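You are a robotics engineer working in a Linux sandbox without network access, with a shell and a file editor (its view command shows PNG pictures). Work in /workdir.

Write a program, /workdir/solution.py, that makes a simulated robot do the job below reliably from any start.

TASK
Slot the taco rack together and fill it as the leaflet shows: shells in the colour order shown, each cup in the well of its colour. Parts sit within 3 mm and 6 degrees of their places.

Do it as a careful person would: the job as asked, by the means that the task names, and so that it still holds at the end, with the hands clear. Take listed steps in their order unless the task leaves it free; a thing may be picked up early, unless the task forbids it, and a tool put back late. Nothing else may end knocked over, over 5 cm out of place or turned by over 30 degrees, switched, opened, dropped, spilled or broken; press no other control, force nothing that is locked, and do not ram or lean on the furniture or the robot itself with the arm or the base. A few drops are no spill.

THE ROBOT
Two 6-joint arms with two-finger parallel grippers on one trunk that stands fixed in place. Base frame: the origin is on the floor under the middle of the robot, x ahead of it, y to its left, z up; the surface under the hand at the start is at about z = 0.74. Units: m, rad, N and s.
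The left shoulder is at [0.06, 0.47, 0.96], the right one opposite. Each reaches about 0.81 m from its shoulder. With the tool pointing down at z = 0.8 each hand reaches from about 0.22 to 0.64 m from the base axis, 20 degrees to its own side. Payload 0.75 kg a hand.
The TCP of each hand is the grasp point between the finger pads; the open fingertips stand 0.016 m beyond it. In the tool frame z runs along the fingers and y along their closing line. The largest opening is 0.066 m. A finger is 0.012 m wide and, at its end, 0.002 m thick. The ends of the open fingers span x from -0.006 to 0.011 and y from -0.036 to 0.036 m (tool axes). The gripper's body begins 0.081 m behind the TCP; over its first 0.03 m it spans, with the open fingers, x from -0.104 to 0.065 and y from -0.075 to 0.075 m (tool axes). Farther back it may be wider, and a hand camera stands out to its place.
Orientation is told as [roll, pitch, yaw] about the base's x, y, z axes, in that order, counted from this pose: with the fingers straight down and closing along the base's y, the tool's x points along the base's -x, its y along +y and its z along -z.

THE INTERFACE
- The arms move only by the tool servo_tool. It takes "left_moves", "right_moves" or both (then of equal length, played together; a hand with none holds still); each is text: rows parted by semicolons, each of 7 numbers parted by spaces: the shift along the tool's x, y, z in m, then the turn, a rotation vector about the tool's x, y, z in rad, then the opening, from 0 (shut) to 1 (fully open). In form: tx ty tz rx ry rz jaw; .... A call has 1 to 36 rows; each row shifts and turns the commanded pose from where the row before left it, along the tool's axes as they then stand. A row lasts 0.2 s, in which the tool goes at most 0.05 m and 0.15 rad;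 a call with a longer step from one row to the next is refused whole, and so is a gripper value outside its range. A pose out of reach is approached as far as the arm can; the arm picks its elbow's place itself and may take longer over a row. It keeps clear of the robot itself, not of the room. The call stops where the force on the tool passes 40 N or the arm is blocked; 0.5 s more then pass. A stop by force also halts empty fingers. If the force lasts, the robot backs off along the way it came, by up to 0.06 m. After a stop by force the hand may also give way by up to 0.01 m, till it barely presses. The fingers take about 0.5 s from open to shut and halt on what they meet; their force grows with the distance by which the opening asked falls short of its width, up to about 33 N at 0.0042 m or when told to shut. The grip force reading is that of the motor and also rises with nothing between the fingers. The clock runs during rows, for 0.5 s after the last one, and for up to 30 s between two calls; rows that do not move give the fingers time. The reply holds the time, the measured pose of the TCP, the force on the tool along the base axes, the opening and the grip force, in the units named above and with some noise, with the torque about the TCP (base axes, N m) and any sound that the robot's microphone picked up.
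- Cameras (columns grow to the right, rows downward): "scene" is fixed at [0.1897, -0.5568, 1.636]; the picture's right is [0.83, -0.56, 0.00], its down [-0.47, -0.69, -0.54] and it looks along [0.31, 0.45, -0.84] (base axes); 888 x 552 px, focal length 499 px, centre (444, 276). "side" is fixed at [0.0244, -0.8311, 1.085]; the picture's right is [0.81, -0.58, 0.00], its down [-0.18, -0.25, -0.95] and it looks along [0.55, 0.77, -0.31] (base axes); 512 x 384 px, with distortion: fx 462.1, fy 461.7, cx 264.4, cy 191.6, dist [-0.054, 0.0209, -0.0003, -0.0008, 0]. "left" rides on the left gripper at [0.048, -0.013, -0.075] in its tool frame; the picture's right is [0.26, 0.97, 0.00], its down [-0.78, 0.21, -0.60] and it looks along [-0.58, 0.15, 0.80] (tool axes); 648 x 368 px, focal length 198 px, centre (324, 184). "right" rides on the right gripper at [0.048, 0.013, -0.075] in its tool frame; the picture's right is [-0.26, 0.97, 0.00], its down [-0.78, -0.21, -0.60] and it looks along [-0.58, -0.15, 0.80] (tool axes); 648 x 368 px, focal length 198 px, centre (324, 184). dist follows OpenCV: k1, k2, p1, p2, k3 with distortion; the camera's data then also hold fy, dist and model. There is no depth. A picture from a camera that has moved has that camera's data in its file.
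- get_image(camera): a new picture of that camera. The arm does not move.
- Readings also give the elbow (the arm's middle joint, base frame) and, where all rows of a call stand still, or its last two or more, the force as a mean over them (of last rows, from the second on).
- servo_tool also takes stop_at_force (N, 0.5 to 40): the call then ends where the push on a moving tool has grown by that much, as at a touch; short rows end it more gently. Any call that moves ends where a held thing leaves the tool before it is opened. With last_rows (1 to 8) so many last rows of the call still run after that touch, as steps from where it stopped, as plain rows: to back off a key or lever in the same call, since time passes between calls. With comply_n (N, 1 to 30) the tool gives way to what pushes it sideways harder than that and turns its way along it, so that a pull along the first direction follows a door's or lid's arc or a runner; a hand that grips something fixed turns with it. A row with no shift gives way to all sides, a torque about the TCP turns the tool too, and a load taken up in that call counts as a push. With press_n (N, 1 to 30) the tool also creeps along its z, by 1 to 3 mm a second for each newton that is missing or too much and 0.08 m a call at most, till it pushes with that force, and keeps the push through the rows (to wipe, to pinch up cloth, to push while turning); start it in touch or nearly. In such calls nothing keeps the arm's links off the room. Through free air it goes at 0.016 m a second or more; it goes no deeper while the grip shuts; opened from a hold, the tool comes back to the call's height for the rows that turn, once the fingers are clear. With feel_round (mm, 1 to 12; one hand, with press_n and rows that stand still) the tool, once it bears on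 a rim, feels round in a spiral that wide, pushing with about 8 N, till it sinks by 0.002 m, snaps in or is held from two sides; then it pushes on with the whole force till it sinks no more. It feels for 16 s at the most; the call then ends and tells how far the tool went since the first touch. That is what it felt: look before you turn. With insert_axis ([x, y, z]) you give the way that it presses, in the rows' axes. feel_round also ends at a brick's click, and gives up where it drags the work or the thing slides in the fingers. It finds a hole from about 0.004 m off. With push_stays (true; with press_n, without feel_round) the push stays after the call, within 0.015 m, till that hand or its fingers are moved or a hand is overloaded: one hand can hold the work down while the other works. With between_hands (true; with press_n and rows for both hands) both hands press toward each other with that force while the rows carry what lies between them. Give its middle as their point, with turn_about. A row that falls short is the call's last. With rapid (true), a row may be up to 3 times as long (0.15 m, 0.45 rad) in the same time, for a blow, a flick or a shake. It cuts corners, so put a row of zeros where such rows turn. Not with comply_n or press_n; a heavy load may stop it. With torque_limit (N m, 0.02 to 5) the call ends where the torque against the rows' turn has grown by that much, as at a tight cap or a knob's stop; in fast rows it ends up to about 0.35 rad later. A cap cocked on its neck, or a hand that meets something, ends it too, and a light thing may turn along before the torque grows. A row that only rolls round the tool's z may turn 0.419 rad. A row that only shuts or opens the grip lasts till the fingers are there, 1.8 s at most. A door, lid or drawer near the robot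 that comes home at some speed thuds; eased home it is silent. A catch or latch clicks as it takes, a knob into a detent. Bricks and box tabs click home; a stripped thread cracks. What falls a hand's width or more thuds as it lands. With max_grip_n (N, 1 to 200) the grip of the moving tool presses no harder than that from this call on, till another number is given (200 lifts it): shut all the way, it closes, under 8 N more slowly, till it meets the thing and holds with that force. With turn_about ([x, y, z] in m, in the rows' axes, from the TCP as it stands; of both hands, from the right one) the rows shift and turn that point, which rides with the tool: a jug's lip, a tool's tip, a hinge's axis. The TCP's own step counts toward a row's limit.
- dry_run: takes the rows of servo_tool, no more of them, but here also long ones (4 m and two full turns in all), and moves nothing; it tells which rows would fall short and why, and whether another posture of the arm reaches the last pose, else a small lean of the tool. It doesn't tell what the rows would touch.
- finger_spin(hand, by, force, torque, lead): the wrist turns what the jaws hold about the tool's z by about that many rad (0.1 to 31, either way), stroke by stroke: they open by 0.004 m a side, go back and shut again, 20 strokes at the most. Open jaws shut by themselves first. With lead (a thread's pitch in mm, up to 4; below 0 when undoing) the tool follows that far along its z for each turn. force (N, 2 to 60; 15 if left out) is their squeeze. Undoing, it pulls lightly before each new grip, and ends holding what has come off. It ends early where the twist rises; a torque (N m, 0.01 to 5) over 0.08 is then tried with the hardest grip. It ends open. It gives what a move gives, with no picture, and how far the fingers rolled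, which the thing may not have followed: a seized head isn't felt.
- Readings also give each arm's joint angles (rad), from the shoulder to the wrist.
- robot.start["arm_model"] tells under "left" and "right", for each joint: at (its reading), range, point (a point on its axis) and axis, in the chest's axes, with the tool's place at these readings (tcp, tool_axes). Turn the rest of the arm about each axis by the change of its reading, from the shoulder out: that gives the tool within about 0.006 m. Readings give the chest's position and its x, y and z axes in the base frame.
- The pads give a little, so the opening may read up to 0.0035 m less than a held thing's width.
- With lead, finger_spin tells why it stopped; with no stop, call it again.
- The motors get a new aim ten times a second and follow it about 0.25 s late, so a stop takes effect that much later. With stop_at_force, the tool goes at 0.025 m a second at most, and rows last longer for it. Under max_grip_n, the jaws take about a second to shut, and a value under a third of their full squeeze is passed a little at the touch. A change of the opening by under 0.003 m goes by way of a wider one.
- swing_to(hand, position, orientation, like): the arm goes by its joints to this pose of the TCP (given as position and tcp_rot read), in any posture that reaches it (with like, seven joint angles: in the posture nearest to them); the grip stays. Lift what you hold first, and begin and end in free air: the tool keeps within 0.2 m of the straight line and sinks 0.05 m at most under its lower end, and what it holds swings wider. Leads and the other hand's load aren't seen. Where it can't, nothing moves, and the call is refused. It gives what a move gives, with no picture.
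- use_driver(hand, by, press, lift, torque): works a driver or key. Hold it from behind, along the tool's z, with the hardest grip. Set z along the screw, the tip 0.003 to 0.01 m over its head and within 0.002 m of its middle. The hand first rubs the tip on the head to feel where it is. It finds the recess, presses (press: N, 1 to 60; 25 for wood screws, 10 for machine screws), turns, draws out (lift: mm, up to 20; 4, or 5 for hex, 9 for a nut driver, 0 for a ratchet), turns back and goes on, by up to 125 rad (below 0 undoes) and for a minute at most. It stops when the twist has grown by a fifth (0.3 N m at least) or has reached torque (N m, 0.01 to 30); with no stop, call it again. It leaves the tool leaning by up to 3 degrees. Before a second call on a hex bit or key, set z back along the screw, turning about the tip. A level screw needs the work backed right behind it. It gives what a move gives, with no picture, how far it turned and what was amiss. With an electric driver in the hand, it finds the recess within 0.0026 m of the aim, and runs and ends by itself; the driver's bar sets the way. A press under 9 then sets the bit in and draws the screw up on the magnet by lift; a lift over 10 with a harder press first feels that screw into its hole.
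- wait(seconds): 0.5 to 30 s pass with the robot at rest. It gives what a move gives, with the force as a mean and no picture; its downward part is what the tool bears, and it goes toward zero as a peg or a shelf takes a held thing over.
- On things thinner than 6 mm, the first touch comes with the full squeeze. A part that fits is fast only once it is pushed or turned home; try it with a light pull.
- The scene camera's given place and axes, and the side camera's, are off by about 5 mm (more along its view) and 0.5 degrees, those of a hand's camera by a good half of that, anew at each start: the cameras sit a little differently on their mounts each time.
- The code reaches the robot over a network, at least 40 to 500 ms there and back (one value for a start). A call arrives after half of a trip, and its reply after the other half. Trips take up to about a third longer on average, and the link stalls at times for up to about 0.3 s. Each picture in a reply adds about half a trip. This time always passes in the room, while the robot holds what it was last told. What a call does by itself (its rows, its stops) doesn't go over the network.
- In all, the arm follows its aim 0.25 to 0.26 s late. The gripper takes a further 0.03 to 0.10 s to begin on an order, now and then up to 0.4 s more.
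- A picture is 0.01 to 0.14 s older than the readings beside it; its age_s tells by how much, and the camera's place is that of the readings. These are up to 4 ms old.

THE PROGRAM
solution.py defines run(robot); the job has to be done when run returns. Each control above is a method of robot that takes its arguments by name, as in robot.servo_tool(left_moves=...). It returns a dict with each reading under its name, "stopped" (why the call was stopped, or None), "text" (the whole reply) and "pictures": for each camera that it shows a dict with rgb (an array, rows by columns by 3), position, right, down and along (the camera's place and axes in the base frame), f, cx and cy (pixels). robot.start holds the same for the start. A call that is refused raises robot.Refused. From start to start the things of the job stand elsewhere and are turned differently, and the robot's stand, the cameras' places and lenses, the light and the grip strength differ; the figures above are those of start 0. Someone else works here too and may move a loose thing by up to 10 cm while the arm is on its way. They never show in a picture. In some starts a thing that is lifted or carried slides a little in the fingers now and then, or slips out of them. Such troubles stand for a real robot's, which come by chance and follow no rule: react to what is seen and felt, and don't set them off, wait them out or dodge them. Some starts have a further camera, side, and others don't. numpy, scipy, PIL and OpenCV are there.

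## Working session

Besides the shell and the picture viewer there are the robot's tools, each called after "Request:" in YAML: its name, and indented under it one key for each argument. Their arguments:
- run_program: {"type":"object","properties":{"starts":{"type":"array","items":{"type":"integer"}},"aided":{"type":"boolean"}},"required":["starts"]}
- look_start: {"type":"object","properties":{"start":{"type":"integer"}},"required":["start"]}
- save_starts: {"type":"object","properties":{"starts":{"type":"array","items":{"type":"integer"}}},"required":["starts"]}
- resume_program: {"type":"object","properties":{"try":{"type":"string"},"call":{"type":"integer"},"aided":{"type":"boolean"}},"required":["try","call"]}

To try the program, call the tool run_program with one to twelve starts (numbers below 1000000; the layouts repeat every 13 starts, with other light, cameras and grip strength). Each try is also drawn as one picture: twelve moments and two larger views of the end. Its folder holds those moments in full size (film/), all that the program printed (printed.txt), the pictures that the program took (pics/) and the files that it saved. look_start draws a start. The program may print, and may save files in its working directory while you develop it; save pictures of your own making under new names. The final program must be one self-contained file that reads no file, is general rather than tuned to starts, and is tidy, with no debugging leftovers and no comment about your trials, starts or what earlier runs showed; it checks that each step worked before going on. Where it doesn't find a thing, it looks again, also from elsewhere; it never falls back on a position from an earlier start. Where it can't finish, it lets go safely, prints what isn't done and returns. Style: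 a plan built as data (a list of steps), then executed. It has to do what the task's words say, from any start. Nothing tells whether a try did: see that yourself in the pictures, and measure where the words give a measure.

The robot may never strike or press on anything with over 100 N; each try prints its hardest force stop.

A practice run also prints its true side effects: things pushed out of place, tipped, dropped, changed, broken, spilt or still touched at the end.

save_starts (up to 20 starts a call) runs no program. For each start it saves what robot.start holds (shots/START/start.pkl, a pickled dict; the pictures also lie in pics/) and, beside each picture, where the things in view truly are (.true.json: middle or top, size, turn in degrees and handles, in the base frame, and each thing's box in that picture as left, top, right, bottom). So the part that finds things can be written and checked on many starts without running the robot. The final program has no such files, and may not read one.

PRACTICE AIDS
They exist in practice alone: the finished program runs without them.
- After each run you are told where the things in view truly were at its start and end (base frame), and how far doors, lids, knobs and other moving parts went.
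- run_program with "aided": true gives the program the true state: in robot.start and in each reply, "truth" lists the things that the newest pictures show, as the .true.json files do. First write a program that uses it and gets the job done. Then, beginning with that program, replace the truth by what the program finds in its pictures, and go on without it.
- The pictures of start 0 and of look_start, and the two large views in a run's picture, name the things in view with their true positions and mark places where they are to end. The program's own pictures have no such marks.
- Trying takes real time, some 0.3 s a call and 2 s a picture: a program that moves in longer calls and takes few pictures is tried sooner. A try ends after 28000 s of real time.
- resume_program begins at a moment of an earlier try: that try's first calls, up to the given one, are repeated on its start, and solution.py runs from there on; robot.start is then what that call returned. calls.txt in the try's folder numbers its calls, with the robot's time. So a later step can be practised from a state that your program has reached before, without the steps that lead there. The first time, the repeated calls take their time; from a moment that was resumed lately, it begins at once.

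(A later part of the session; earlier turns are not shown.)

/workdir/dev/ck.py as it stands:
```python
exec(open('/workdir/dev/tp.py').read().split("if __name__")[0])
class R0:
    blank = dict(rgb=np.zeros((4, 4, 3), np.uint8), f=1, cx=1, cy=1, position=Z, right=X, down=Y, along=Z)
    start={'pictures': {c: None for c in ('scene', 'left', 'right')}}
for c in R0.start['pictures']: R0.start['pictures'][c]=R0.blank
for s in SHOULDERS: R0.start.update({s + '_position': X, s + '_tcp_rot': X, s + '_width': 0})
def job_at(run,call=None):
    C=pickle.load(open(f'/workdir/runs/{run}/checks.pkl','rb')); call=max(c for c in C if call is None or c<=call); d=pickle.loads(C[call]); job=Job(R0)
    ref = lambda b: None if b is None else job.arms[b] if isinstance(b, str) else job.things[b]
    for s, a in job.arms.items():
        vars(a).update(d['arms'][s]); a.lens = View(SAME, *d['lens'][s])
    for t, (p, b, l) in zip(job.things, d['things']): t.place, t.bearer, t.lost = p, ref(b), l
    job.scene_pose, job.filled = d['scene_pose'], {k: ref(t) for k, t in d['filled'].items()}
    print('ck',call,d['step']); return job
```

View /workdir/runs/040_start238/film.png

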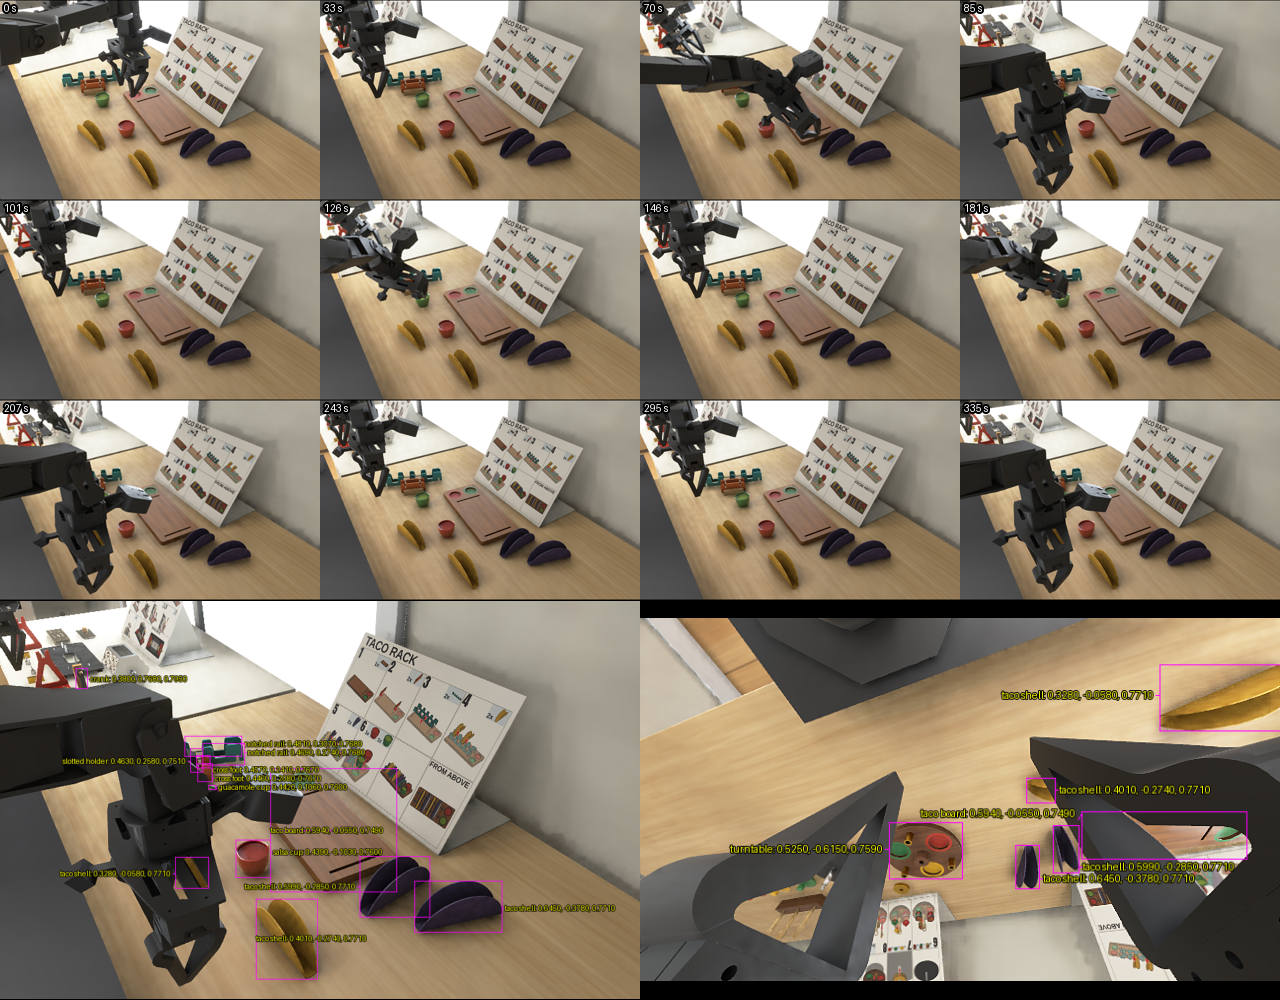

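```bash
cd /workdir; cat dev/src/d_vision.py; cat dev/src/c_kit.py
```

```text
# ---------------------------------------------------------------- pictures

TABLE_COLOUR = np.array([1.2, 1.0, 0.69])
# hue, its tolerance in degrees, and the saturations at which a tone begins and is certain
TONES = {'red': (0, 14, 0.15, 0.3), 'green': (115, 45, 0.1, 0.25), 'yellow': (42, 10, 0.55, 0.68),
         'orange': (17, 10, 0.55, 0.7), 'brick': (9, 12, 0.46, 0.58), 'wood': (21, 9, 0.1, 0.2),
         'table': (37, 10, 0.1, 0.2)}


def ramp(value, low, high):
    return np.clip((value - low) / (high - low), 0, 1)


def lookup(image, pixels):
    """The image's values at pixel positions of any array shape."""
    grid = (pixels - 0.5).astype(np.float32).reshape(len(pixels), -1, 2)
    values = cv2.remap(image, grid, None, cv2.INTER_LINEAR, borderMode=cv2.BORDER_REPLICATE)
    return values.reshape(pixels.shape[:-1] + image.shape[2:])


def camera_pose(data):
    axes = np.array([data['right'], data['down'], data['along']]).T
    u, _, v = np.linalg.svd(axes)
    return frame(data['position'], u @ v)


class View:
    """A camera's pose and lens, and what may hide things from it."""

    def __init__(self, pose, f, centre, size, blockers=()):
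        self.pose, self.f, self.centre, self.size, self.blockers = pose, f, centre, size, list(blockers)
        self.slack = np.zeros((6, 0))

    def tie_to(self, pose, slack):
        """Note that the view is placed by a body whose pose in it may be off by the slack."""
        self.slack = passed_on(slack, pose, SAME)

    def slack_at(self, pose):
        return passed_on(self.slack, SAME, pose)

    def project(self, points):
        local = carry(inverse(self.pose), points)
        return self.centre + self.f * local[..., :2] / np.maximum(local[..., 2:], 0.01)

    def frames(self, pixels, margin=0):
        return ((pixels > margin) & (pixels < self.size - margin)).all(-1)

    def shows(self, points, others=()):
        inside = self.frames(self.project(points), 4) & ((points - self.pose[:3, 3]) @ self.pose[:3, 2] > 0.02)
        inside[inside] = ~hidden(self.pose[:3, 3], points[inside], self.blockers + list(others))
        return inside

    def range_to(self, pose):
        return norm(pose[:3, 3] - self.pose[:3, 3])


class Picture(View):
    """A view with its white-balanced picture."""

    def __init__(self, data, pose, gain=(1, 1, 1), blockers=()):
        rgb = np.asarray(data['rgb'])
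        super().__init__(pose, data['f'], np.array([data['cx'], data['cy']]), np.array(rgb.shape[1::-1]), blockers)
        if 'dist' in data:
            lens = [np.array([[self.f, 0, data['cx']], [0, fy, data['cy']], [0, 0, 1]])
                    for fy in (data.get('fy', self.f), self.f)]
            rgb = cv2.undistort(rgb, lens[0], np.asarray(data['dist'], float), None, lens[1])
        rgb = rgb.astype(np.float32) / 255
        burnt = ramp(rgb.max(2, keepdims=True), 0.88, 0.98)
        self.rgb = rgb * (burnt + (1 - burnt) * np.float32(gain))
        self.maps = {}

    def table_gain(self):
        """The white balance that gives the table top its known colour."""
        spots = at_height(grid((0.22, 0.62), (-0.5, 0.45), 0.01), TABLE)
        colours = lookup(self.rgb, self.project(spots[self.shows(spots)]))
        colours = colours[(colours[:, 0] > 1.2 * colours[:, 2]) & (colours[:, 1] > 0.2) & (colours.max(1) < 0.9)]
        if len(colours) < 50:
            return np.ones(3)
        return TABLE_COLOUR / np.median(colours / colours[:, 1:2], 0)

    def tone(self, name, blur=0):
        """How much each pixel is of the named colour, from 0 to 1."""
        if (name, blur) not in self.maps:
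            self.maps[name, blur] = cv2.GaussianBlur(self.tone(name), (0, 0), blur) if blur else self.classify(name)
        return self.maps[name, blur]

    def classify(self, name):
        if 'planes' not in self.maps:
            smooth = cv2.GaussianBlur(self.rgb, (0, 0), 0.7)
            self.maps['planes'] = cv2.split(smooth) + cv2.split(cv2.cvtColor(smooth, cv2.COLOR_RGB2HSV))
        red, green, blue, hue, saturation, value = self.maps['planes']
        if name == 'dark':
            around = cv2.morphologyEx(value, cv2.MORPH_CLOSE, np.ones((17, 17)))
            return ramp(1 - value / (around + 0.01), 0.15, 0.45)
        if name == 'grey':
            grey = ramp(abs(red - blue) / (red + green + blue + 0.1), 0.11, 0.06) * ramp(value, 0.7, 0.5)
            return np.maximum(grey, ramp(value / np.percentile(value, 85), 0.6, 0.45).astype(np.float32))
        if name == 'salsa':
            return np.maximum(self.tone('red'), self.tone('brick'))
        if name == 'paper':
            return ramp(saturation, 0.32, 0.22) * ramp(value / np.median(value), 0.5, 0.7)
        if name == 'teal':
            return ramp((green - red) / (green + 0.03), 0.02, 0.13) * ramp((blue - red) / (green + 0.03), -0.27, -0.12)
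        if name == 'purple':
            return (ramp((blue - green) / (green + 0.03), -0.04, 0.05) * ramp((red - green) / (green + 0.03), 0, 0.1)
                    * ramp(red / (blue + 0.01), 1.5, 1.25))
        middle, tolerance, faint, full = TONES[name]
        return (ramp(abs(wrap(hue - middle, 360)), 1.3 * tolerance, 0.7 * tolerance)
                * ramp(saturation, faint, full) * ramp(saturation * value, 0.02, 0.045)).astype(np.float32)


# ---------------------------------------------------------------- fitting shapes to pictures

GROWTH = (-0.3, 0.4)
SHAPE_ERROR = 0.8 * MM

Marks = namedtuple('Marks', 'point along out tone outline solid')
Fit = namedtuple('Fit', 'pose support count slack')


def visible_marks(picture, parts, pose, others=(), pitch=3.0):
    """The marks of a rigid group of parts, (shape, place in the group), that the picture should show."""
    bodies = [(shape, pose @ place) for shape, place in parts]
    found = []
    eye = picture.pose[:3, 3]
    for (shape, place), (_, body) in zip(parts, bodies):
        sight = carry(inverse(body), eye) - shape.point
        left, right = (sight * shape.left).sum(1) > 0, (sight * shape.right).sum(1) > 0
        index = np.flatnonzero((left != right) | (left & shape.crease))
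        points = carry(body, shape.point[index])
        lengths = np.linalg.norm(picture.project(carry(body, shape.point[index] + shape.along[index]))
                                 - picture.project(points), axis=1)
        keep = np.diff(np.floor(np.cumsum(np.minimum(lengths / pitch, 1))), prepend=0) > 0
        keep[keep] = picture.shows(points[keep], bodies + list(others))
        alike = [other for other in (*bodies, *others) if other[0].colour == shape.colour and other[1] is not body]
        if shape.colour and alike:
            keep[keep] = ~hidden(eye, 3 * carry(body, (shape.point + MM * shape.out)[index[keep]]) - 2 * eye, alike)
        index = index[keep]
        found.append((carry(place, shape.point[index]), unit(shape.along[index]) @ place[:3, :3].T,
                      shape.out[index] @ place[:3, :3].T, shape.tone[index],
                      (left != right)[index] | shape.painted[index], ~shape.painted[index]))
    return Marks(*(np.concatenate(column) for column in zip(*found)))


def cast(picture, marks, pose):
    """Where the marks fall in the picture, and their outward normals there."""
    pixels = picture.project(carry(pose, marks.point))
    along = unit(picture.project(carry(pose, marks.point + 0.2 * MM * marks.along)) - pixels)
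    normals = along[:, ::-1] * [1, -1]
    out = picture.project(carry(pose, marks.point + 0.2 * MM * marks.out)) - pixels
    return pixels, normals * np.where((normals * out).sum(1, keepdims=True) < 0, -1, 1)


def contrast(picture, marks, pixels, normals, reach):
    """How much more each outline mark has its colour just inside than just outside; pixels may hold many guesses."""
    scores = np.zeros(pixels.shape[:-1])
    for name in set(marks.tone[marks.outline]):
        chosen = marks.outline & (marks.tone == name)
        image, at, step = picture.tone(name, reach * 0.6), pixels[..., chosen, :], normals[chosen] * reach
        inner, outer = lookup(image, at - step), lookup(image, at + step)
        scores[..., chosen] = inner - outer if name != 'dark' else lookup(image, at) - lookup(image, at + 3 * step)
    return scores * picture.frames(pixels)


def search(picture, parts, pose, slack, others=(), rng=None, reaches=(6, 5, 4, 3, 2, 2, 1.5, 1.5)):
    """A rough fit by colour: guesses drawn within the slack close in on the best outline."""
    rng, slack = rng or np.random.default_rng(0), slack_of(slack @ slack.T)
    mean, spread = np.zeros(6), np.eye(6)
    for reach in reaches:
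        here = nudged(pose, slack @ mean)
        marks = visible_marks(picture, parts, here, others, pitch=6.0)
        if marks.outline.sum() < 5:
            return here
        guesses = mean + rng.standard_normal((500, len(mean))) @ spread.T
        steps = guesses @ slack.T
        offsets = marks.point @ pose[:3, :3].T
        angles = np.linalg.norm(steps[:, 3:], axis=1)[:, None, None] + 1e-9
        axes = steps[:, None, 3:] / angles
        swing = np.cross(axes, offsets)
        points = offsets + np.sin(angles) * swing + (1 - np.cos(angles)) * np.cross(axes, swing)
        pixels = picture.project(points + pose[:3, 3] + steps[:, None, :3])
        scores = contrast(picture, marks, pixels, cast(picture, marks, here)[1], reach).sum(1) / marks.outline.sum()
        best = guesses[np.argsort(0.004 * (guesses ** 2).sum(1) - scores)[:25]]
        mean = best[:10].mean(0)
        spread = np.linalg.cholesky(np.cov(best.T) * 1.2 + 0.15 * spread @ spread.T)
    return nudged(pose, slack @ mean)


def edge_offsets(picture, marks, pixels, normals, reach):
    """How far along its normal each mark's edge lies in the picture, and how clear it is."""
    offsets = np.arange(-reach - 2, reach + 2.1, 0.5)
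    line = pixels[:, None] + normals[:, None] * offsets[:, None]
    across = normals[:, None, ::-1] * [1, -1]
    colour = sum(lookup(picture.rgb, line + across * k) for k in (-1, 0, 1)) / 3
    slope = colour[:, 2:] - colour[:, :-2]
    shading = (slope * unit(colour[:, 1:-1] + 0.01)).sum(2)
    strength = np.sqrt(np.maximum(6 * (slope ** 2).sum(2) - 5.8 * shading ** 2, 0))
    strength /= colour.mean((1, 2))[:, None] + 0.1
    favour = np.ones_like(strength)
    for name in set(marks.tone[marks.outline]):
        chosen = marks.outline & (marks.tone == name)
        tone = lookup(picture.tone(name), line[chosen])
        drop = np.pad(tone[:, :-6] - tone[:, 6:], ((0, 0), (2, 2)), 'edge')
        favour[chosen] = (0.3 + ramp(drop, -0.1, 0.6)) * ((shading[chosen] > 0) if name == 'dark' else drop > -0.2)
    peaks = (strength[:, 1:-1] >= strength[:, :-2]) & (strength[:, 1:-1] > strength[:, 2:])
    score = (np.sqrt(strength) * favour)[:, 1:-1] * peaks * np.exp(-0.5 * (offsets[2:-2] / reach) ** 2)
    rows, best = np.arange(len(pixels)), score.argmax(1) + 1
    before, peak, after = (strength[rows, best + k] for k in (-1, 0, 1))
    shift = np.clip(0.25 * (before - after) / np.minimum(before - 2 * peak + after, -1e-6), -0.3, 0.3)
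    return offsets[best + 1] + shift, ramp(peak, 0.015, 0.08) * np.minimum(favour[rows, best], 1) * peaks[rows, best - 1]


def coloured(picture, marks, pixels, normals):
    """Which marks have their colour close inside them."""
    found = np.ones(len(pixels), bool)
    for name in set(marks.tone) - {'dark'}:
        chosen = marks.tone == name
        inside = pixels[chosen, None] - normals[chosen, None] * np.array([[1], [2.5], [5]])
        found[chosen] = lookup(picture.tone(name), inside).max(1) > 0.15
    return found


def leverage(view, marks, pose):
    """For each mark: how many pixels a step of the pose moves it across its edge, and how far it can be trusted.

    Blur and glare eat into a silhouette, so a seventh unknown tells by how many pixels it has grown.
    """
    pixels, normals = cast(view, marks, pose)
    points = carry(pose, marks.point)
    depths = (points - view.pose[:3, 3]) @ view.pose[:3, 2]
    pull = np.c_[normals * view.f, -(normals * (pixels - view.centre)).sum(1)] / depths[:, None]
    pull = pull @ view.pose[:3, :3].T
    trust = np.where(marks.outline, 1, 0.3) / (1 + (SHAPE_ERROR * np.linalg.norm(pull, axis=1)) ** 2 * marks.solid)
    return np.c_[pull, np.cross(points - pose[:3, 3], pull), marks.outline & marks.solid], trust


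def stiffness_of(slack):
    """How firmly a prior holds the seven unknowns of a fit."""
    stiffness = np.eye(7) / GROWTH[1] ** 2
    stiffness[:6, :6] = firmness_of(slack)
    return stiffness


def refine(picture, parts, prior, slack, start=None, others=(), reaches=(5, 4, 3, 2, 2, 1.5)):
    """A fine fit to the picture's edges; the prior pose may be off by the columns of slack."""
    pose, growth, stiffness = prior if start is None else start, GROWTH[0], stiffness_of(slack)
    for reach in reaches:
        marks = visible_marks(picture, parts, pose, others)
        if len(marks.point) < 8:
            return Fit(pose, 0.0, 0, slack)
        slopes, sureness = leverage(picture, marks, pose)
        offsets, weights = edge_offsets(picture, marks, *cast(picture, marks, pose), reach)
        step, scale = np.r_[np.zeros(6), growth], max(0.5, reach / 3)
        for _ in range(4):
            trust = sureness * weights / (1 + ((offsets - slopes @ step) / scale) ** 2) ** 2
            normal = (slopes.T * trust) @ slopes + stiffness
            step = np.linalg.solve(normal, slopes.T @ (trust * offsets) + stiffness @ np.r_[gap(pose, prior), GROWTH[0]])
        pose, growth = nudged(pose, step[:6]), step[6]
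    agrees = (abs(offsets - slopes @ step) < 1.0) & (weights > 0.2) & coloured(picture, marks, *cast(picture, marks, pose))
    agrees = agrees[marks.outline]
    support = float(agrees.mean()) if len(agrees) else 0.0
    return Fit(pose, support, int(agrees.sum()), slack_of(np.linalg.inv(normal)[:6, :6]))


def foresee(view, shape, pose, slack, others):
    """The fit that a picture of the view would give."""
    marks = visible_marks(view, [(shape, SAME)], pose, others, pitch=6.0)
    if len(marks.point) < 8:
        return Fit(pose, 0.0, 0, slack)
    slopes, trust = leverage(view, marks, pose)
    return Fit(pose, 1.0, len(trust), slack_of(np.linalg.inv((slopes.T * trust) @ slopes + stiffness_of(slack))[:6, :6]))


def weighed(view, prior, slack, fit):
    """A thing's own share of a fit, of which the rest is put down to the slack in the view's place."""
    spread = slack @ slack.T
    share = spread @ firmness_of(np.c_[slack, view.slack_at(prior)])
    left = slack_of(spread - share @ spread + share @ fit.slack @ (share @ fit.slack).T)
    return fit._replace(pose=nudged(prior, share @ gap(prior, fit.pose)), slack=left)


def fused(estimates):
    """The pose and the slack that several estimates, each a pose and a slack, give together."""
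    first = estimates[0][0]
    spread = np.linalg.inv(sum(firmness_of(slack) for _, slack in estimates))
    return nudged(first, spread @ sum(firmness_of(slack) @ gap(first, pose) for pose, slack in estimates)), slack_of(spread)


def narrowing(reach):
    """The reaches, in pixels, of the rounds of a fit."""
    return (*range(reach, 2, -1), 2.5, 2, 2, 1.5, 1.5)


def locate(picture, parts, prior, slack, others=(), reach=3):
    """The best of several fits near a prior pose: one from there, with a reach in pixels, and two from searches."""
    rng = np.random.default_rng(0)
    fits = [refine(picture, parts, prior, slack, None, others, narrowing(reach))]
    fits += [refine(picture, parts, prior, slack, search(picture, parts, prior, slack, others, rng), others, narrowing(3))
             for _ in range(2)]
    return max(fits, key=lambda fit: fit.count * fit.support)


def clipped(polygon, near=0.015):
    """What is left of a polygon, in a camera's frame, ahead of that camera."""
    kept = []
    for a, b in zip(polygon, np.roll(polygon, -1, 0)):
        if a[2] > near:
            kept.append(a)
        if (a[2] > near) != (b[2] > near):
            kept.append(a + (b - a) * (near - a[2]) / (b[2] - a[2]))
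    return np.array(kept)


def silhouette(view, bodies):
    mask = np.zeros(view.size[::-1], np.uint8)
    for shape, pose in bodies:
        triangles = carry(inverse(view.pose) @ pose, shape.triangles)
        ahead = (triangles[..., 2] > 0.015).sum(1)
        for polygon in [*triangles[ahead == 3], *map(clipped, triangles[ahead % 3 > 0])]:
            pixels = view.centre + view.f * polygon[:, :2] / polygon[:, 2:]
            cv2.fillConvexPoly(mask, np.round((pixels - 0.5) * 4).astype(np.int32), 1, shift=2)
    return mask


def likeness(picture, parts, pose, others=()):
    """How well the parts' colours fill their silhouette and end there, from 0 to 1; what is hidden doesn't count."""
    whole = silhouette(picture, [(shape, pose @ place) for shape, place in parts if len(shape.tone)])
    tone = np.max([picture.tone(name) for shape, _ in parts for name in set(shape.tone) - {'dark'}], axis=0)
    nearer = [body for body in others if picture.range_to(body[1]) < picture.range_to(pose) and body[0] is not BOARD]
    plain = [(shape, pose @ place) for shape, place in parts if not len(shape.tone)]
    shown = silhouette(picture, picture.blockers + nearer + plain) == 0
    rim = max(2, int(0.12 * np.sqrt(whole.sum())))
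    around = cv2.dilate(whole, np.ones((2 * rim + 1,) * 2)) > whole
    inside = tone[shown & (whole > 0)]
    return float(inside.sum() / (len(inside) + tone[shown & around].sum() + 0.15 * whole.sum() + 1))


def rough_guesses(picture, parts, rest, period, key, region):
    """Scored poses of the parts in one rest, with their key point wherever the region shows its colour."""
    tone, point = key
    bare = View(picture.pose, picture.f, picture.centre, picture.size)
    seeds = at_height(region, carry(rest, point)[2])
    pixels = picture.project(seeds)
    seeds = seeds[(lookup(picture.tone(tone, 1.0), pixels) > 0.25) & picture.frames(pixels)]
    cells = np.unique(np.floor(seeds / 0.1), axis=0, return_inverse=True)[1].ravel()
    for cell in set(cells):
        middle = seeds[cells == cell].mean(0)
        shifts = seeds[cells == cell] - middle
        reach = float(np.clip(np.round(4 * MM * picture.f / norm(middle - picture.pose[:3, 3])), 2, 7))
        for yaw in np.arange(*period, 0.012 / max(shape.radius for shape, _ in parts)):
            pose = flat(0, 0, 0, yaw) @ rest
            pose[:3, 3] += middle - carry(pose, point)
            marks = visible_marks(bare, parts, pose, pitch=2 * reach)
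            if marks.outline.sum() >= 8:
                pixels = picture.project(carry(pose, marks.point) + shifts[:, None])
                scores = contrast(picture, marks, pixels, cast(picture, marks, pose)[1], reach).sum(1)
                yield scores.max() / (marks.outline.sum() + 5), frame(shifts[scores.argmax()]) @ pose


def spot(picture, parts, rests, key, region, others=(), most=5):
    """(merit, pose) of the likeliest places of the parts in a region, each in one of the rests (pose, yaw range)."""
    guesses = [guess for rest, period in rests for guess in rough_guesses(picture, parts, rest, period, key, region)]
    found, tried = [], []
    for score, pose in sorted(guesses, key=lambda guess: -guess[0]):
        if len(found) == most or score < 0.05:
            break
        if all(norm(pose[:3, 3] - other[:3, 3]) > 0.03 or abs(pose[:3, 2] @ other[:3, 2]) < 0.9 for other in tried):
            tried.append(pose)
            slack = freedom(pose, frame(pose[:3, 3]), [5 * MM, 5 * MM, 2 * MM, 0.3 * DEG, 0.3 * DEG, 5 * DEG])
            rough = search(picture, parts, pose, slack, others, reaches=(3, 2, 2, 1.5, 1.5))
            fit = refine(picture, parts, pose, slack, rough, others, reaches=(2, 2, 1.5))
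            found.append((np.sqrt(fit.support * likeness(picture, parts, fit.pose, others)), fit.pose))
    return found


# ---------------------------------------------------------------- the kit, measured in m or mm

TABLE = 0.74
TABLE_FRONT = 0.17
PLATE = 5 * MM
BOARD_SIZE = (0.340, 0.146, 0.018)
BOARD_TOP = BOARD_SIZE[2]
SLOTS = (-0.149, 0.077)
SLOT_SIZE = (6 * MM, 0.102)
WELLS = {'red': (0.1285, 0.035), 'green': (0.1285, -0.035)}
RING_RADIUS = 0.0305


def make_board():
    length, width, _ = BOARD_SIZE
    bend = 0.010
    quarters = circle(bend, count=16)
    outline = np.vstack([np.roll(quarters, 4 - 4 * i, 0)[:5] + corner
                         for i, corner in enumerate(oblong(length - 2 * bend, width - 2 * bend))])
    lines = []
    for x in SLOTS:
        lines += drawn(oblong(*SLOT_SIZE, (x, 0)), BOARD_TOP, 'dark')
    for colour, centre in WELLS.items():
        lines += drawn(circle(RING_RADIUS, centre), BOARD_TOP, colour)
    return Shape(prism(outline, 0, BOARD_TOP), 'wood', lines, creases=False)


def make_cup(tone):
    profile = [(20.8, 0), (24, 11), (26.6, 27), (28, 40), (25, 40), (24.6, 35)]
    return Shape(skin([at_height(circle(r * MM, count=36), z * MM) for r, z in profile]), tone)


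def make_shell(tone):
    rings, wall = [], 2.2
    for angle in np.linspace(0, np.pi, 25):
        x, z = -68 * np.cos(angle), 2.5 + 58.5 * abs(np.sin(angle)) ** 1.07
        y = 9.8 + 0.13 * z
        half = [(9.8, 0), (y, z), (y - wall, z), (10.1 - wall, wall)]
        rings.append(np.array([(x, y, z) for y, z in half] + [(x, -y, z) for y, z in half[::-1]]) * MM)
    return Shape(skin(rings), tone, creases=False)


BOARD = make_board()
FOOT = plate([(48.3, 0), (50, 1.7), (50, 36.7), (44.7, 42), (35.1, 42), (33.6, 38.9), (33.6, 22), (27.2, 22),
              (27.2, 38.9), (25.7, 42)], 'orange')
RAIL = plate([(108, 0), (110, 3), (110, 15.7), (116.2, 15.7), (116.2, 3), (118.2, 0), (127, 0), (127, 38), (121, 44)]
             + [(bay + x, z) for bay in (75, 25) for x, z in
                ((18.3, 44), (15.4, 40.3), (11.6, 14), (-11.6, 14), (-15.4, 40.3), (-18.3, 44))], 'teal')
HOLDER = Shape(prism(oblong(0.080, 0.137), 0, 0.022))
TURNTABLE = Shape(prism(circle(0.097), 0, 0.014) + [face for centre in circle(0.08, count=8)
                                                    for face in prism(oblong(MM, MM, centre), 0.014, 0.038)],
                  lines=drawn(circle(0.097), 0.014, 'wood'))
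LEAFLET = Shape(prism([(0, 0), (0.004, 0), (0.138, 0.265), (0.134, 0.265)], -0.21, 0.21, (X, Z, -Y)),
                'paper', spacing=4 * MM)


def make_finger(side):
    """A finger, a little oversize, with its tip's inner edge in the plane y = 0."""
    sections = [(17, -2.5, 9.5, -0.7, 2.7), (-24, -17, 17, 2.8, 20.2), (-38, -22, 20.5, 4.3, 25),
                (-42.5, -24, 25, 4.8, 26.5), (-49, -26, 28.5, 5.3, 26.5), (-56, -28, 28, 6, 26.5),
                (-61, -28, 23, 6.3, 27), (-72, -28, 23, 6.3, 40)]
    rings = [np.array([(back, inner, z), (back, outer, z), (front, outer, z), (front, inner, z)]) * [1, side, 1] * MM
             for z, back, front, inner, outer in sections]
    return Shape(skin([ring[::side] for ring in rings]))


def make_finger_edges(side):
    """The straight edges of a finger that its hand's camera sees against the table."""
    edges = [((-3.01, 0.26, 11.58), (-24.58, 6.23, -48.26), -X), ((9.03, 4.56, 10.41), (15.9, 19.15, -23.42), X + Y / 3),
             ((24.12, 8.71, -44.31), (23.95, 20.05, -42.66), X + Z), ((7.43, 0.01, 15.73), (-0.07, -0.2, 15.32), Z),
             ((5.98, 7.36, -55.81), (13.88, 7.56, -55.74), Z)]
    mirror = np.array([1, side, 1])
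    return Shape([], lines=[(a * mirror * MM, b * mirror * MM, X - Z, out * mirror, 'grey') for a, b, out in edges],
                 spacing=0.7 * MM)


FINGERS = {side: make_finger(side) for side in (1, -1)}
FINGER_EDGES = {side: make_finger_edges(side) for side in (1, -1)}
PALM = Shape(prism(oblong(0.169, 0.150, (-0.0195, 0)), -0.130, -0.081))
WRIST = Shape(prism(circle(0.055, count=8), -0.260, -0.130))
LINK = Shape(prism(circle(0.05, count=8), -0.04, 0.33))
TRUNK = (Shape(prism(oblong(0.4, 1.6, (TABLE_FRONT - 0.2, 0)), TABLE, 0.858)), SAME)
FURNITURE = [(Shape(prism(oblong(2, 3), TABLE - 0.04, TABLE)), SAME), TRUNK]
PALM_POINTS = np.vstack([spread_over(PALM, 0.03), WRIST.corners])
FINGER_POINTS = np.array([(3 + side * (5 + 0.28 * back), 2 + 0.39 * back, 15.5 - back)
                          for back in np.arange(0, 70, 7) for side in (-1, 1)]) * MM


def pair(fingers, width, tool=SAME):
    return [(shape, tool @ frame(Y * side * width / 2)) for side, shape in fingers.items()]


def hand_bodies(width, tool):
    return pair(FINGERS, width, tool) + [(PALM, tool), (WRIST, tool)]


def finger_points(width):
    return np.vstack([(FINGER_POINTS + Y * width / 2) * (1, side, 1) for side in (1, -1)])
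```

```bash
cd /workdir; cat dev/build.sh dev/hook.py; cat dev/ps.py | head -60; ls shots | wc -l; ls shots; ls dev
```

```text
#!/bin/bash
cd /workdir/dev
if [ "$1" = final ]; then cat src/*.py > ../solution.py; else cat src/*.py hook.py "$@" > ../solution.py; fi
python -m py_compile ../solution.py && wc -l ../solution.py; rm -rf ../__pycache__


# ---------------------------------------------------------------- development harness
import pickle, time, traceback, builtins
np.set_printoptions(linewidth=220, suppress=True, precision=1)
class Tape:
    def __init__(s, name): s.name, s.f = name, None
    def append(s, item):
        if globals().get('REPLAY'): return
        s.f = s.f or open(s.name, 'wb')
        s.f.write((item + '\n').encode()) if isinstance(item, str) else pickle.dump(item, s.f)
        s.f.flush()
LOG, NOTES, CALLS, STATE, VIEWS = Tape('log.pkl'), Tape('notes.txt'), [0], {'truth': [], 'clock': 0, 'job': None}, Tape('views.pkl')
STOP_AFTER = None


def note(*a):
    NOTES.append('[%d %.0fs] ' % (CALLS[0], STATE['clock']) + ' '.join(('%.2f' % x) if isinstance(x, float) else str(x) for x in a))


def print(*a):
    note('PRINT', *a); builtins.print(*a)


class Spy:
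    def __init__(s, robot):
        s.robot, s.start, s.Refused = robot, robot.start, robot.Refused
        LOG.append(('start', {}, robot.start))

    def __getattr__(s, name):
        def call(**k):
            r = getattr(s.robot, name)(**k)
            CALLS[0] += 1
            STATE['clock'] = r.get('clock', STATE['clock'])
            if name == 'get_image': STATE['truth'] = r.get('truth') or []
            if r.get('stopped'): note('STOPPED', r['stopped'])
            for l in r['text'].split('\n'):
                if 'sound' in l or 'heard' in l: note('SOUND', l)
            keep = dict(r)
            if r.get('pictures'):
                keep['pictures'] = {c: {**d, 'rgb': cv2.imencode('.png', np.asarray(d['rgb']))[1]} for c, d in r['pictures'].items()}
            LOG.append((name, k, keep))
            return r
        return call


TRUE_NAME = {'board': 'taco board', 'holder': 'slotted holder', 'yellow shell': 'taco shell', 'purple shell': 'taco shell',
             'red cup': 'salsa cup', 'green cup': 'guacamole cup'}


def tpose(t):
    y = t['yaw'] * DEG + (np.pi / 2 if t['name'] in ('cross foot', 'taco shell', 'slotted holder') else 0)
    return flat(*t['centre'], y)


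def versus(thing, pose=None):
    """estimate minus truth, in the thing's axes"""
    pose = thing.pose if pose is None else pose
    c = pose @ frame(thing.kind.middle)
    ts = [t for t in STATE['truth'] if t['name'] == TRUE_NAME.get(thing.kind.name, thing.kind.name)]
    if not ts: return 'T?'
    t = min(ts, key=lambda t: norm(c[:3, 3] - t['centre']))
    d = (c[:3, 3] - t['centre']) @ c[:3, :3]
    return 'T%s y%.0f t%s' % (np.round(d * 1e3).astype(int), wrap(yaw_of(c) - yaw_of(tpose(t)), np.pi) / DEG * (len(thing.kind.twins) < 3), t['tilt'])


def show(step):
    return '%s%s' % (step[:3] * 1e3, step[3:] / DEG)


def spy_on(owner, name, after, before=None):
    inner = getattr(owner, name) if not isinstance(owner, dict) else owner[name]
    def outer(*a, **k):
        token = before(*a, **k) if before else None
        r = inner(*a, **k)
        after(r, token, *a, **k)
        return r
    if isinstance(owner, dict): owner[name] = outer
    else: setattr(owner, name, outer)


def snap(job, picture, thing, tag):
    pictures = picture if isinstance(picture, list) else [picture]
    for p in pictures:
        VIEWS.append(dict(call=p.call, camera=p.camera, pose=p.pose.copy(), gain=p.gain_, tag=tag, thing=job.things.index(thing),
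                          blockers=[([k for k, s in NAMED.items() if s is sh][0], q) for sh, q in p.blockers],
                          things=[(t.kind.name, t.pose.copy()) for t in job.things]))


NAMED = {'f1': FINGERS[1], 'f-1': FINGERS[-1], 'palm': PALM, 'wrist': WRIST, 'link': LINK, 'trunk': TRUNK[0]}
G_ = globals()
nothing = lambda *a, **k: None
def tagpic(r, _, arm):
    r.call, r.camera, r.gain_ = CALLS[0], arm.side, arm.gain
spy_on(Arm, 'look', tagpic)
spy_on(Job, '__init__', lambda r, _, job, robot: STATE.update(job=job))
spy_on(Bench, 'candidates', lambda r, _, job, pic, th, *a: note('  cand', th.kind.name, ' | '.join('%.2f %s %s' % (m, np.round(p[:2, 3] * 100).astype(int), versus(th, p)) for m, p in sorted(r, key=lambda o: -o[0]) if m > .2)))
spy_on(Bench, 'fit_near', lambda r, _, job, arm, pic, th, guess, *a: note('  fit', arm.side[0], th.kind.name, 'merit', float(r[0]), 'sup', r[1].support, r[1].count, show(gap(guess, r[1].pose)), versus(th, r[1].pose)))
spy_on(Bench, 'sight', lambda r, _, job, arm, pic, th, *a, **k: snap(job, pic, th, 'sight'))
spy_on(Bench, 'anchor', lambda r, old, job, arm, pic: r or note('  anchor failed', arm.side))
def after_measure(r, old, job, th, pics, slack):
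    snap(job, pics, th, 'measure')
    near = min((s for s in SEATS if s.kind is th.kind), key=lambda s: norm((job.board.pose @ s.place)[:3, 3] - th.pose[:3, 3]))
    off = min((gap(SAME, inverse(job.board.pose @ near.place @ tw) @ th.pose) for tw in th.kind.twins), key=lambda g: norm(g[3:]))
    note('  meas', th.kind.name, len(pics), 'sup', float(r.support), 'sig', float(norm(r.slack[:2]) * 1e3), 'd', show(gap(SAME, inverse(old) @ th.place)), ('seat ' + show(off)) if norm(off[:3]) < .08 else '', versus(th), 'B', versus(job.board))
spy_on(Bench, 'measure', after_measure, lambda job, th, *a: th.place)
def after_gauge(r, _, job, th, pics):
    snap(job, pics, th, 'gauge')
    near = min((s for s in SEATS if s.kind is th.kind), key=lambda s: norm((job.board.pose @ s.place)[:3, 3] - th.pose[:3, 3]))
    off = inverse(job.board.pose @ near.place) @ th.pose
    note('  gauge', th.kind.name, len(pics), 'doubt', float(r * 1e3), 'middle', (carry(off, th.kind.middle) - th.kind.middle) * 1e3, 'angle', float(misplacement(th.kind, th.pose, job.board.pose @ near.place)[1] / DEG), versus(th), 'B', versus(job.board))
spy_on(Bench, 'gauge', after_gauge)
spy_on(Arm, 'settle', lambda r, c, arm, pose, *a: note('  settle', arm.side[0], CALLS[0] - c, show(gap(pose, arm.pose)), 'bias', show(arm.bias)), lambda *a: CALLS[0])
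spy_on(Job, 'tug', nothing, lambda job, th, side, tug: note('tug', th.kind.name, side, th.pose[:2, 3] * 100, yaw_of(th.pose) / DEG, 'tilt', np.arccos(-tug.way[0][2, 2]) / DEG, 'draw' * (tug.closed < OPEN)))
spy_on(Arm, 'swing', nothing, lambda arm, p: note('swing', arm.side))
spy_on(Arm, 'set_jaws', lambda r, _, arm, w, **k: (w == 0 or abs(w - CRADLE) < .79 * MM) and note('  shut', arm.width * 1e3, show(gap(arm.goal, arm.pose))))
spy_on(G_, 'find_mount', lambda r, _, side, *a: note('mount', side, float(r[1]), show(gap(drawn_mount(side), r[0]))))
spy_on(G_, 'find_offsets', lambda r, _, s, b: len(s) % 5 or note('offsets', r[0]['left'] * 1e3, r[0]['right'] * 1e3, r[2]))
spy_on(G_, 'plan_haul', lambda r, _, *a: note('haul', r and (round(float(r.cost), 1), r.way[-1][:2, 3] * 100, round(yaw_of(r.way[-1]) / DEG), r.side, r.pinch[1:], int(r.steps), [t.kind.name for t in r.in_the_way])))
spy_on(Job, 'pick', nothing, lambda job, th, c: note('pick', th.kind.name, c.side, 'cost', float(c.cost), 'grip', int(c.grip), th.pose[:2, 3] * 100))
spy_on(Job, 'put_down', nothing, lambda job, arm, th, p: note('put down', th.kind.name, p[:2, 3] * 100))
spy_on(Job, 'let_go', nothing, lambda job, arm, th, p: note('let go'))
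spy_on(Job, 'lower', lambda r, *a: note('lowered', r), lambda *a: note('lower'))
spy_on(Bench, 'watch', lambda r, _, job, arm, th, pose, *a: note('watch', r, 'range', norm((arm.pose @ arm.mount)[:3, 3] - pose[:3, 3]), carry(inverse(pose), (arm.pose @ arm.mount)[:3, 3]) * 100))
CHECKS, RESUME = {}, None
def checkpoint(job, step):
    ref = lambda b: None if b is None else b.side if isinstance(b, Arm) else job.things.index(b)
    CHECKS[CALLS[0]] = pickle.dumps(dict(step=step.name, call=CALLS[0], scene_pose=job.scene_pose,
        arms={s: {k: v for k, v in vars(a).items() if k not in ('robot', 'lens')} for s, a in job.arms.items()},
        lens={s: (a.lens.f, a.lens.centre, a.lens.size) for s, a in job.arms.items()},
        things=[(t.place, ref(t.bearer), t.lost) for t in job.things], filled={k: ref(t) for k, t in job.filled.items()}))
    if not G_.get('REPLAY'): pickle.dump(CHECKS, open('checks.pkl', 'wb'))
def restore(job, d):
    ref = lambda b: None if b is None else job.arms[b] if isinstance(b, str) else job.things[b]
    for s, a in job.arms.items():
        vars(a).update(d['arms'][s]); a.lens = View(SAME, *d['lens'][s])
    for t, (p, b, l) in zip(job.things, d['things']): t.place, t.bearer, t.lost = p, ref(b), l
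    job.scene_pose, job.filled = d['scene_pose'], {k: ref(t) for k, t in d['filled'].items()}
    [LOG.append(('start', {}, {})) for _ in range(d['call'])]; CALLS[0] = d['call']
    job.overview()
def before_step(job, step, *a):
    if RESUME and not CHECKS: restore(job, RESUME)
    STATE['step'] = step
    checkpoint(job, step)
    note('STEP', step.name)
    if STOP_AFTER is not None and STOP_AFTER in STATE.get('last', ''): raise SystemExit
    STATE['last'] = step.name
spy_on(Job, 'sits', lambda r, _, job, th, seat, *a, **k: note('SITS', seat.name, r))
spy_on(Job, 'recover', lambda r, _, job, **k: (checkpoint(job, STATE['step']), note('RECOVERED')))
spy_on(Job, 'set_in', nothing, lambda job, *a: (checkpoint(job, STATE['step']), note('SET_IN')))
spy_on(G_, 'carry_out', nothing, before_step)
real_run = run


def end_state(spy):
    truth = spy.get_image(camera='scene').get('truth')
    if not truth: return
    boards = [t for t in truth if t['name'] == 'taco board']
    if not boards: return builtins.print('END no board')
    B = flat(*boards[0]['centre'][:2], TABLE, boards[0]['yaw'] * DEG)
    if STATE['job'] and abs(wrap(yaw_of(B) - yaw_of(STATE['job'].board.pose))) > 2: B = B @ HALF_TURNS[1]
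    out = []
    for seat in SEATS:
        c = carry(seat.place, seat.kind.middle)
        ts = [t for t in truth if t['name'] == TRUE_NAME.get(seat.kind.name, seat.kind.name)]
        if not ts: out.append('?'); continue
        t = min(ts, key=lambda t: norm(carry(inverse(B), t['centre']) - c))
        d = (carry(inverse(B), t['centre']) - c) * 1e3
        y = wrap(yaw_of(tpose(t)) - yaw_of(B @ seat.place), np.pi) / DEG * (len(seat.kind.twins) < 3)
        out.append('--' if norm(d) > 30 else '%.0f,%.0f,%.0f' % tuple(d) + ('y%.0f' % y if abs(y) > 2.5 else '') + ('t%d' % t['tilt'] if t['tilt'] > 2 else '') + '!' * (norm(d) > 3 or abs(y) > 6 or t['tilt'] > 6))
    print('END ' + ' '.join(out).replace('-0', '0'))


def run(robot):
    t = time.time()
    try:
        spy = Spy(robot)
        if RESUME:
            del PLAN[:[s.name for s in PLAN].index(RESUME['step'])]
            blank = dict(rgb=np.zeros((4, 4, 3), np.uint8), f=1, cx=1, cy=1, position=Z, right=X, down=Y, along=Z)
            spy.start = {'pictures': {c: blank for c in ('scene', 'left', 'right')}}
            for s in SHOULDERS: spy.start.update({s + '_position': X, s + '_tcp_rot': X, s + '_width': 0})
        real_run(spy)
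        end_state(spy)
    except SystemExit:
        pass
    except Exception:
        note(traceback.format_exc())
        builtins.print(traceback.format_exc()[-500:])
    import resource
    print('wall %.0f cpu %.0f MB %d' % (time.time() - t, time.process_time(), resource.getrusage(0).ru_maxrss // 1024))
"""plan-only simulator: python ps.py LEVEL n...   (n%13 = layout; LEVEL 0 plain, 1 shaken, 2 strongly shaken)"""
exec(open('/workdir/dev/ck.py').read())
import builtins
TT={0:(52,-61),1:(52,-67),2:(53,-67),3:(53.5,-58),4:(52,-59),5:(51,-64),6:(52,-51),7:(51,-61),8:(53,-66),9:(53,-63),10:(52,-62),11:(57,-47),12:(53,-61)}
LEV=int(sys.argv[1]); T=[]; rng=None; VERB=len(sys.argv)==3
def ev(s):
    T.append(s)
    if VERB: builtins.print(s,flush=True)
def print(*a): ev('!'+' '.join(map(str,a))[:90]+'!')
xy=lambda p:'(%.0f,%.0f,%.0f)'%(p[0,3]*100,p[1,3]*100,yaw_of(p)/DEG)
def shake(p,mm,deg): return flat(*(p[:2,3]+rng.normal(0,mm*MM,2)),TABLE,yaw_of(p)+rng.normal(0,deg*DEG))
def send(a,aims): a.joints=joints_for(a.side,a.goal)
def jaws(a,w,wait=True):
    a.jaw=w/OPEN; a.width=w if w else a.grab
def swing(a,p): a.goal=p; a.on_track=True; send(a,0)
Arm.send,Arm.set_jaws,Arm.swing=send,jaws,swing; Arm.look=lambda a:None; Arm.settle=lambda a,p,*k:a.shift(p); Arm.relax=lambda a:None
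Job.survey=lambda j,*a:None; Job.calibrate=lambda j:j.withdraw(); Job.holds=lambda *a:True; Job.measure_load=lambda *a:.9; Job.measure=lambda *a:None; Job.sits=lambda *a,**k:True
Job.pictures_of_rack=lambda *a:[]; Job.close_look=lambda *a:[]
Job.sight=lambda j,*a,**k:np.zeros(6)
class Sc:
    def tone(s,*a): return np.ones((4,4),np.float32)
    def project(s,p): return np.full(p.shape[:-1]+(2,),2.)
    def shows(s,p): return np.ones(len(p),bool)
def watch(j,arm,thing,pose,bodies=()): j.park(arm); return True
Job.watch=watch
def lower(j,arm,thing,w,place):
    for st in thing.kind.stages:
        for o in st.way: arm.shift(j.tool_for(thing,place@o))
    arm.shift(j.tool_for(thing,place@nudged(SAME,rng.normal(0,1,6)*(.001,.0005,0,0,0,.01))))
    c=awkwardness(arm.side,arm.goal[None],thing.kind.release,j.surroundings(thing))[0]
    ev('>%.0f'%c); return True
Job.lower=lower
def wrapm(name,before=None,after=None):
    f=getattr(Job,name)
    def g(j,*a,**k):
        if before: before(j,*a)
        r=f(j,*a,**k)
        if after: after(j,*a)
        return r
    setattr(Job,name,g)
def short(t): return t.kind.name[0]+t.kind.name.split()[1][0]
def bpick(j,t,c): j.arms[c.side].grab=np.mean(t.kind.widths); ev('%s:%s%d/%.0f'%(short(t),c.side[0].upper(),c.grip,c.cost)); N['lift']+=t.kind.cradle>0; N['worst']=max(N['worst'],c.cost)
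def apick(j,t,c): t.place=t.place@nudged(SAME,rng.normal(0,1,6)*(.0015,0,.0015,0,.02,0))
wrapm('pick',bpick,apick)
def aput(j,a,t,p): t.place=shake(t.place,2,1.5); ev('put'+xy(t.pose))
wrapm('put_down',None,aput)
def atug(j,t,s,g): t.place=shake(t.place,3,3); ev(('DRAW' if g.closed<OPEN else 'TUG')+xy(t.pose)); N['tug']+=1
wrapm('tug',None,atug)
def bpull(j,h): j.arms[h.side].grab=.02
def apull(j,h): j.board.place=shake(j.board.place,4,1.5); ev('HAUL%s%d'%(h.side[0].upper(),h.steps)+xy(j.board.pose)); N['haul']+=1
wrapm('pull',bpull,apull)
def fits(j,t):
    o=[x.body for x in j.things if x.root is not t]
    return clearance(carry(t.pose,t.kind.points),o)>.012 and .24<t.pose[0,3]<.78
def setup(j,n):
    b,h,l,p=world(n%13); j.scene=Sc()
    for t,s in zip([j.board,j.holder,j.bystanders[1]],(b,h,l)): t.place,t.lost=s.place,False
    j.bystanders[0].place,j.bystanders[0].lost=flat(*np.array(TT[n%13])/100,TABLE,0),False
    sh=[x.place for x in p[4:8]]; rng.shuffle(sh)
    for t,s in zip(j.parts[4:],sh+[x.place for x in p[8:]]): t.place,t.lost=s,False
33
0
1
10
11
12
13
14
15
16
17
18
19
2
20
21
22
23
24
25
26
27
28
29
3
30
31
32
4
5
6
7
8
9
base.py
build.sh
ck.py
e039.txt
e1.py
e2.py
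e_common.py
eb.py
eb2.py
ed.py
endchk.py
final_039.py
fingerpics.pkl
fits.pkl
fits2.pkl
fw.py
hook.py
hp.py
hq.py
kin.py
layouts.pkl
ld.py
lf.py
lg.py
lib.py
mc.py
mcases.pkl
mock.py
mont.py
mounts.pkl
moves.pkl
mv.py
probe_tail.py
ps.py
rb.py
rect.py
replay.py
res.sh
s.sh
s10.py
s11.py
s2.py
s3.py
s4.py
s5.py
s6.py
s7.py
s8.py
s9.py
sc.py
scases.pkl
src
src_009
src_024
src_025
src_031
src_032
src_033pre
src_034pre
src_037
src_037pre
src_039
sv.py
sw.py
t1.py
t10.py
t11.py
t12.py
t13.py
t14.py
t15.py
t2.py
t3.py
t4.py
t5.py
t6.py
t7.py
t8.py
t9.py
tp.py
ts.py
v
v7.pkl
vb.py
w1.py
```

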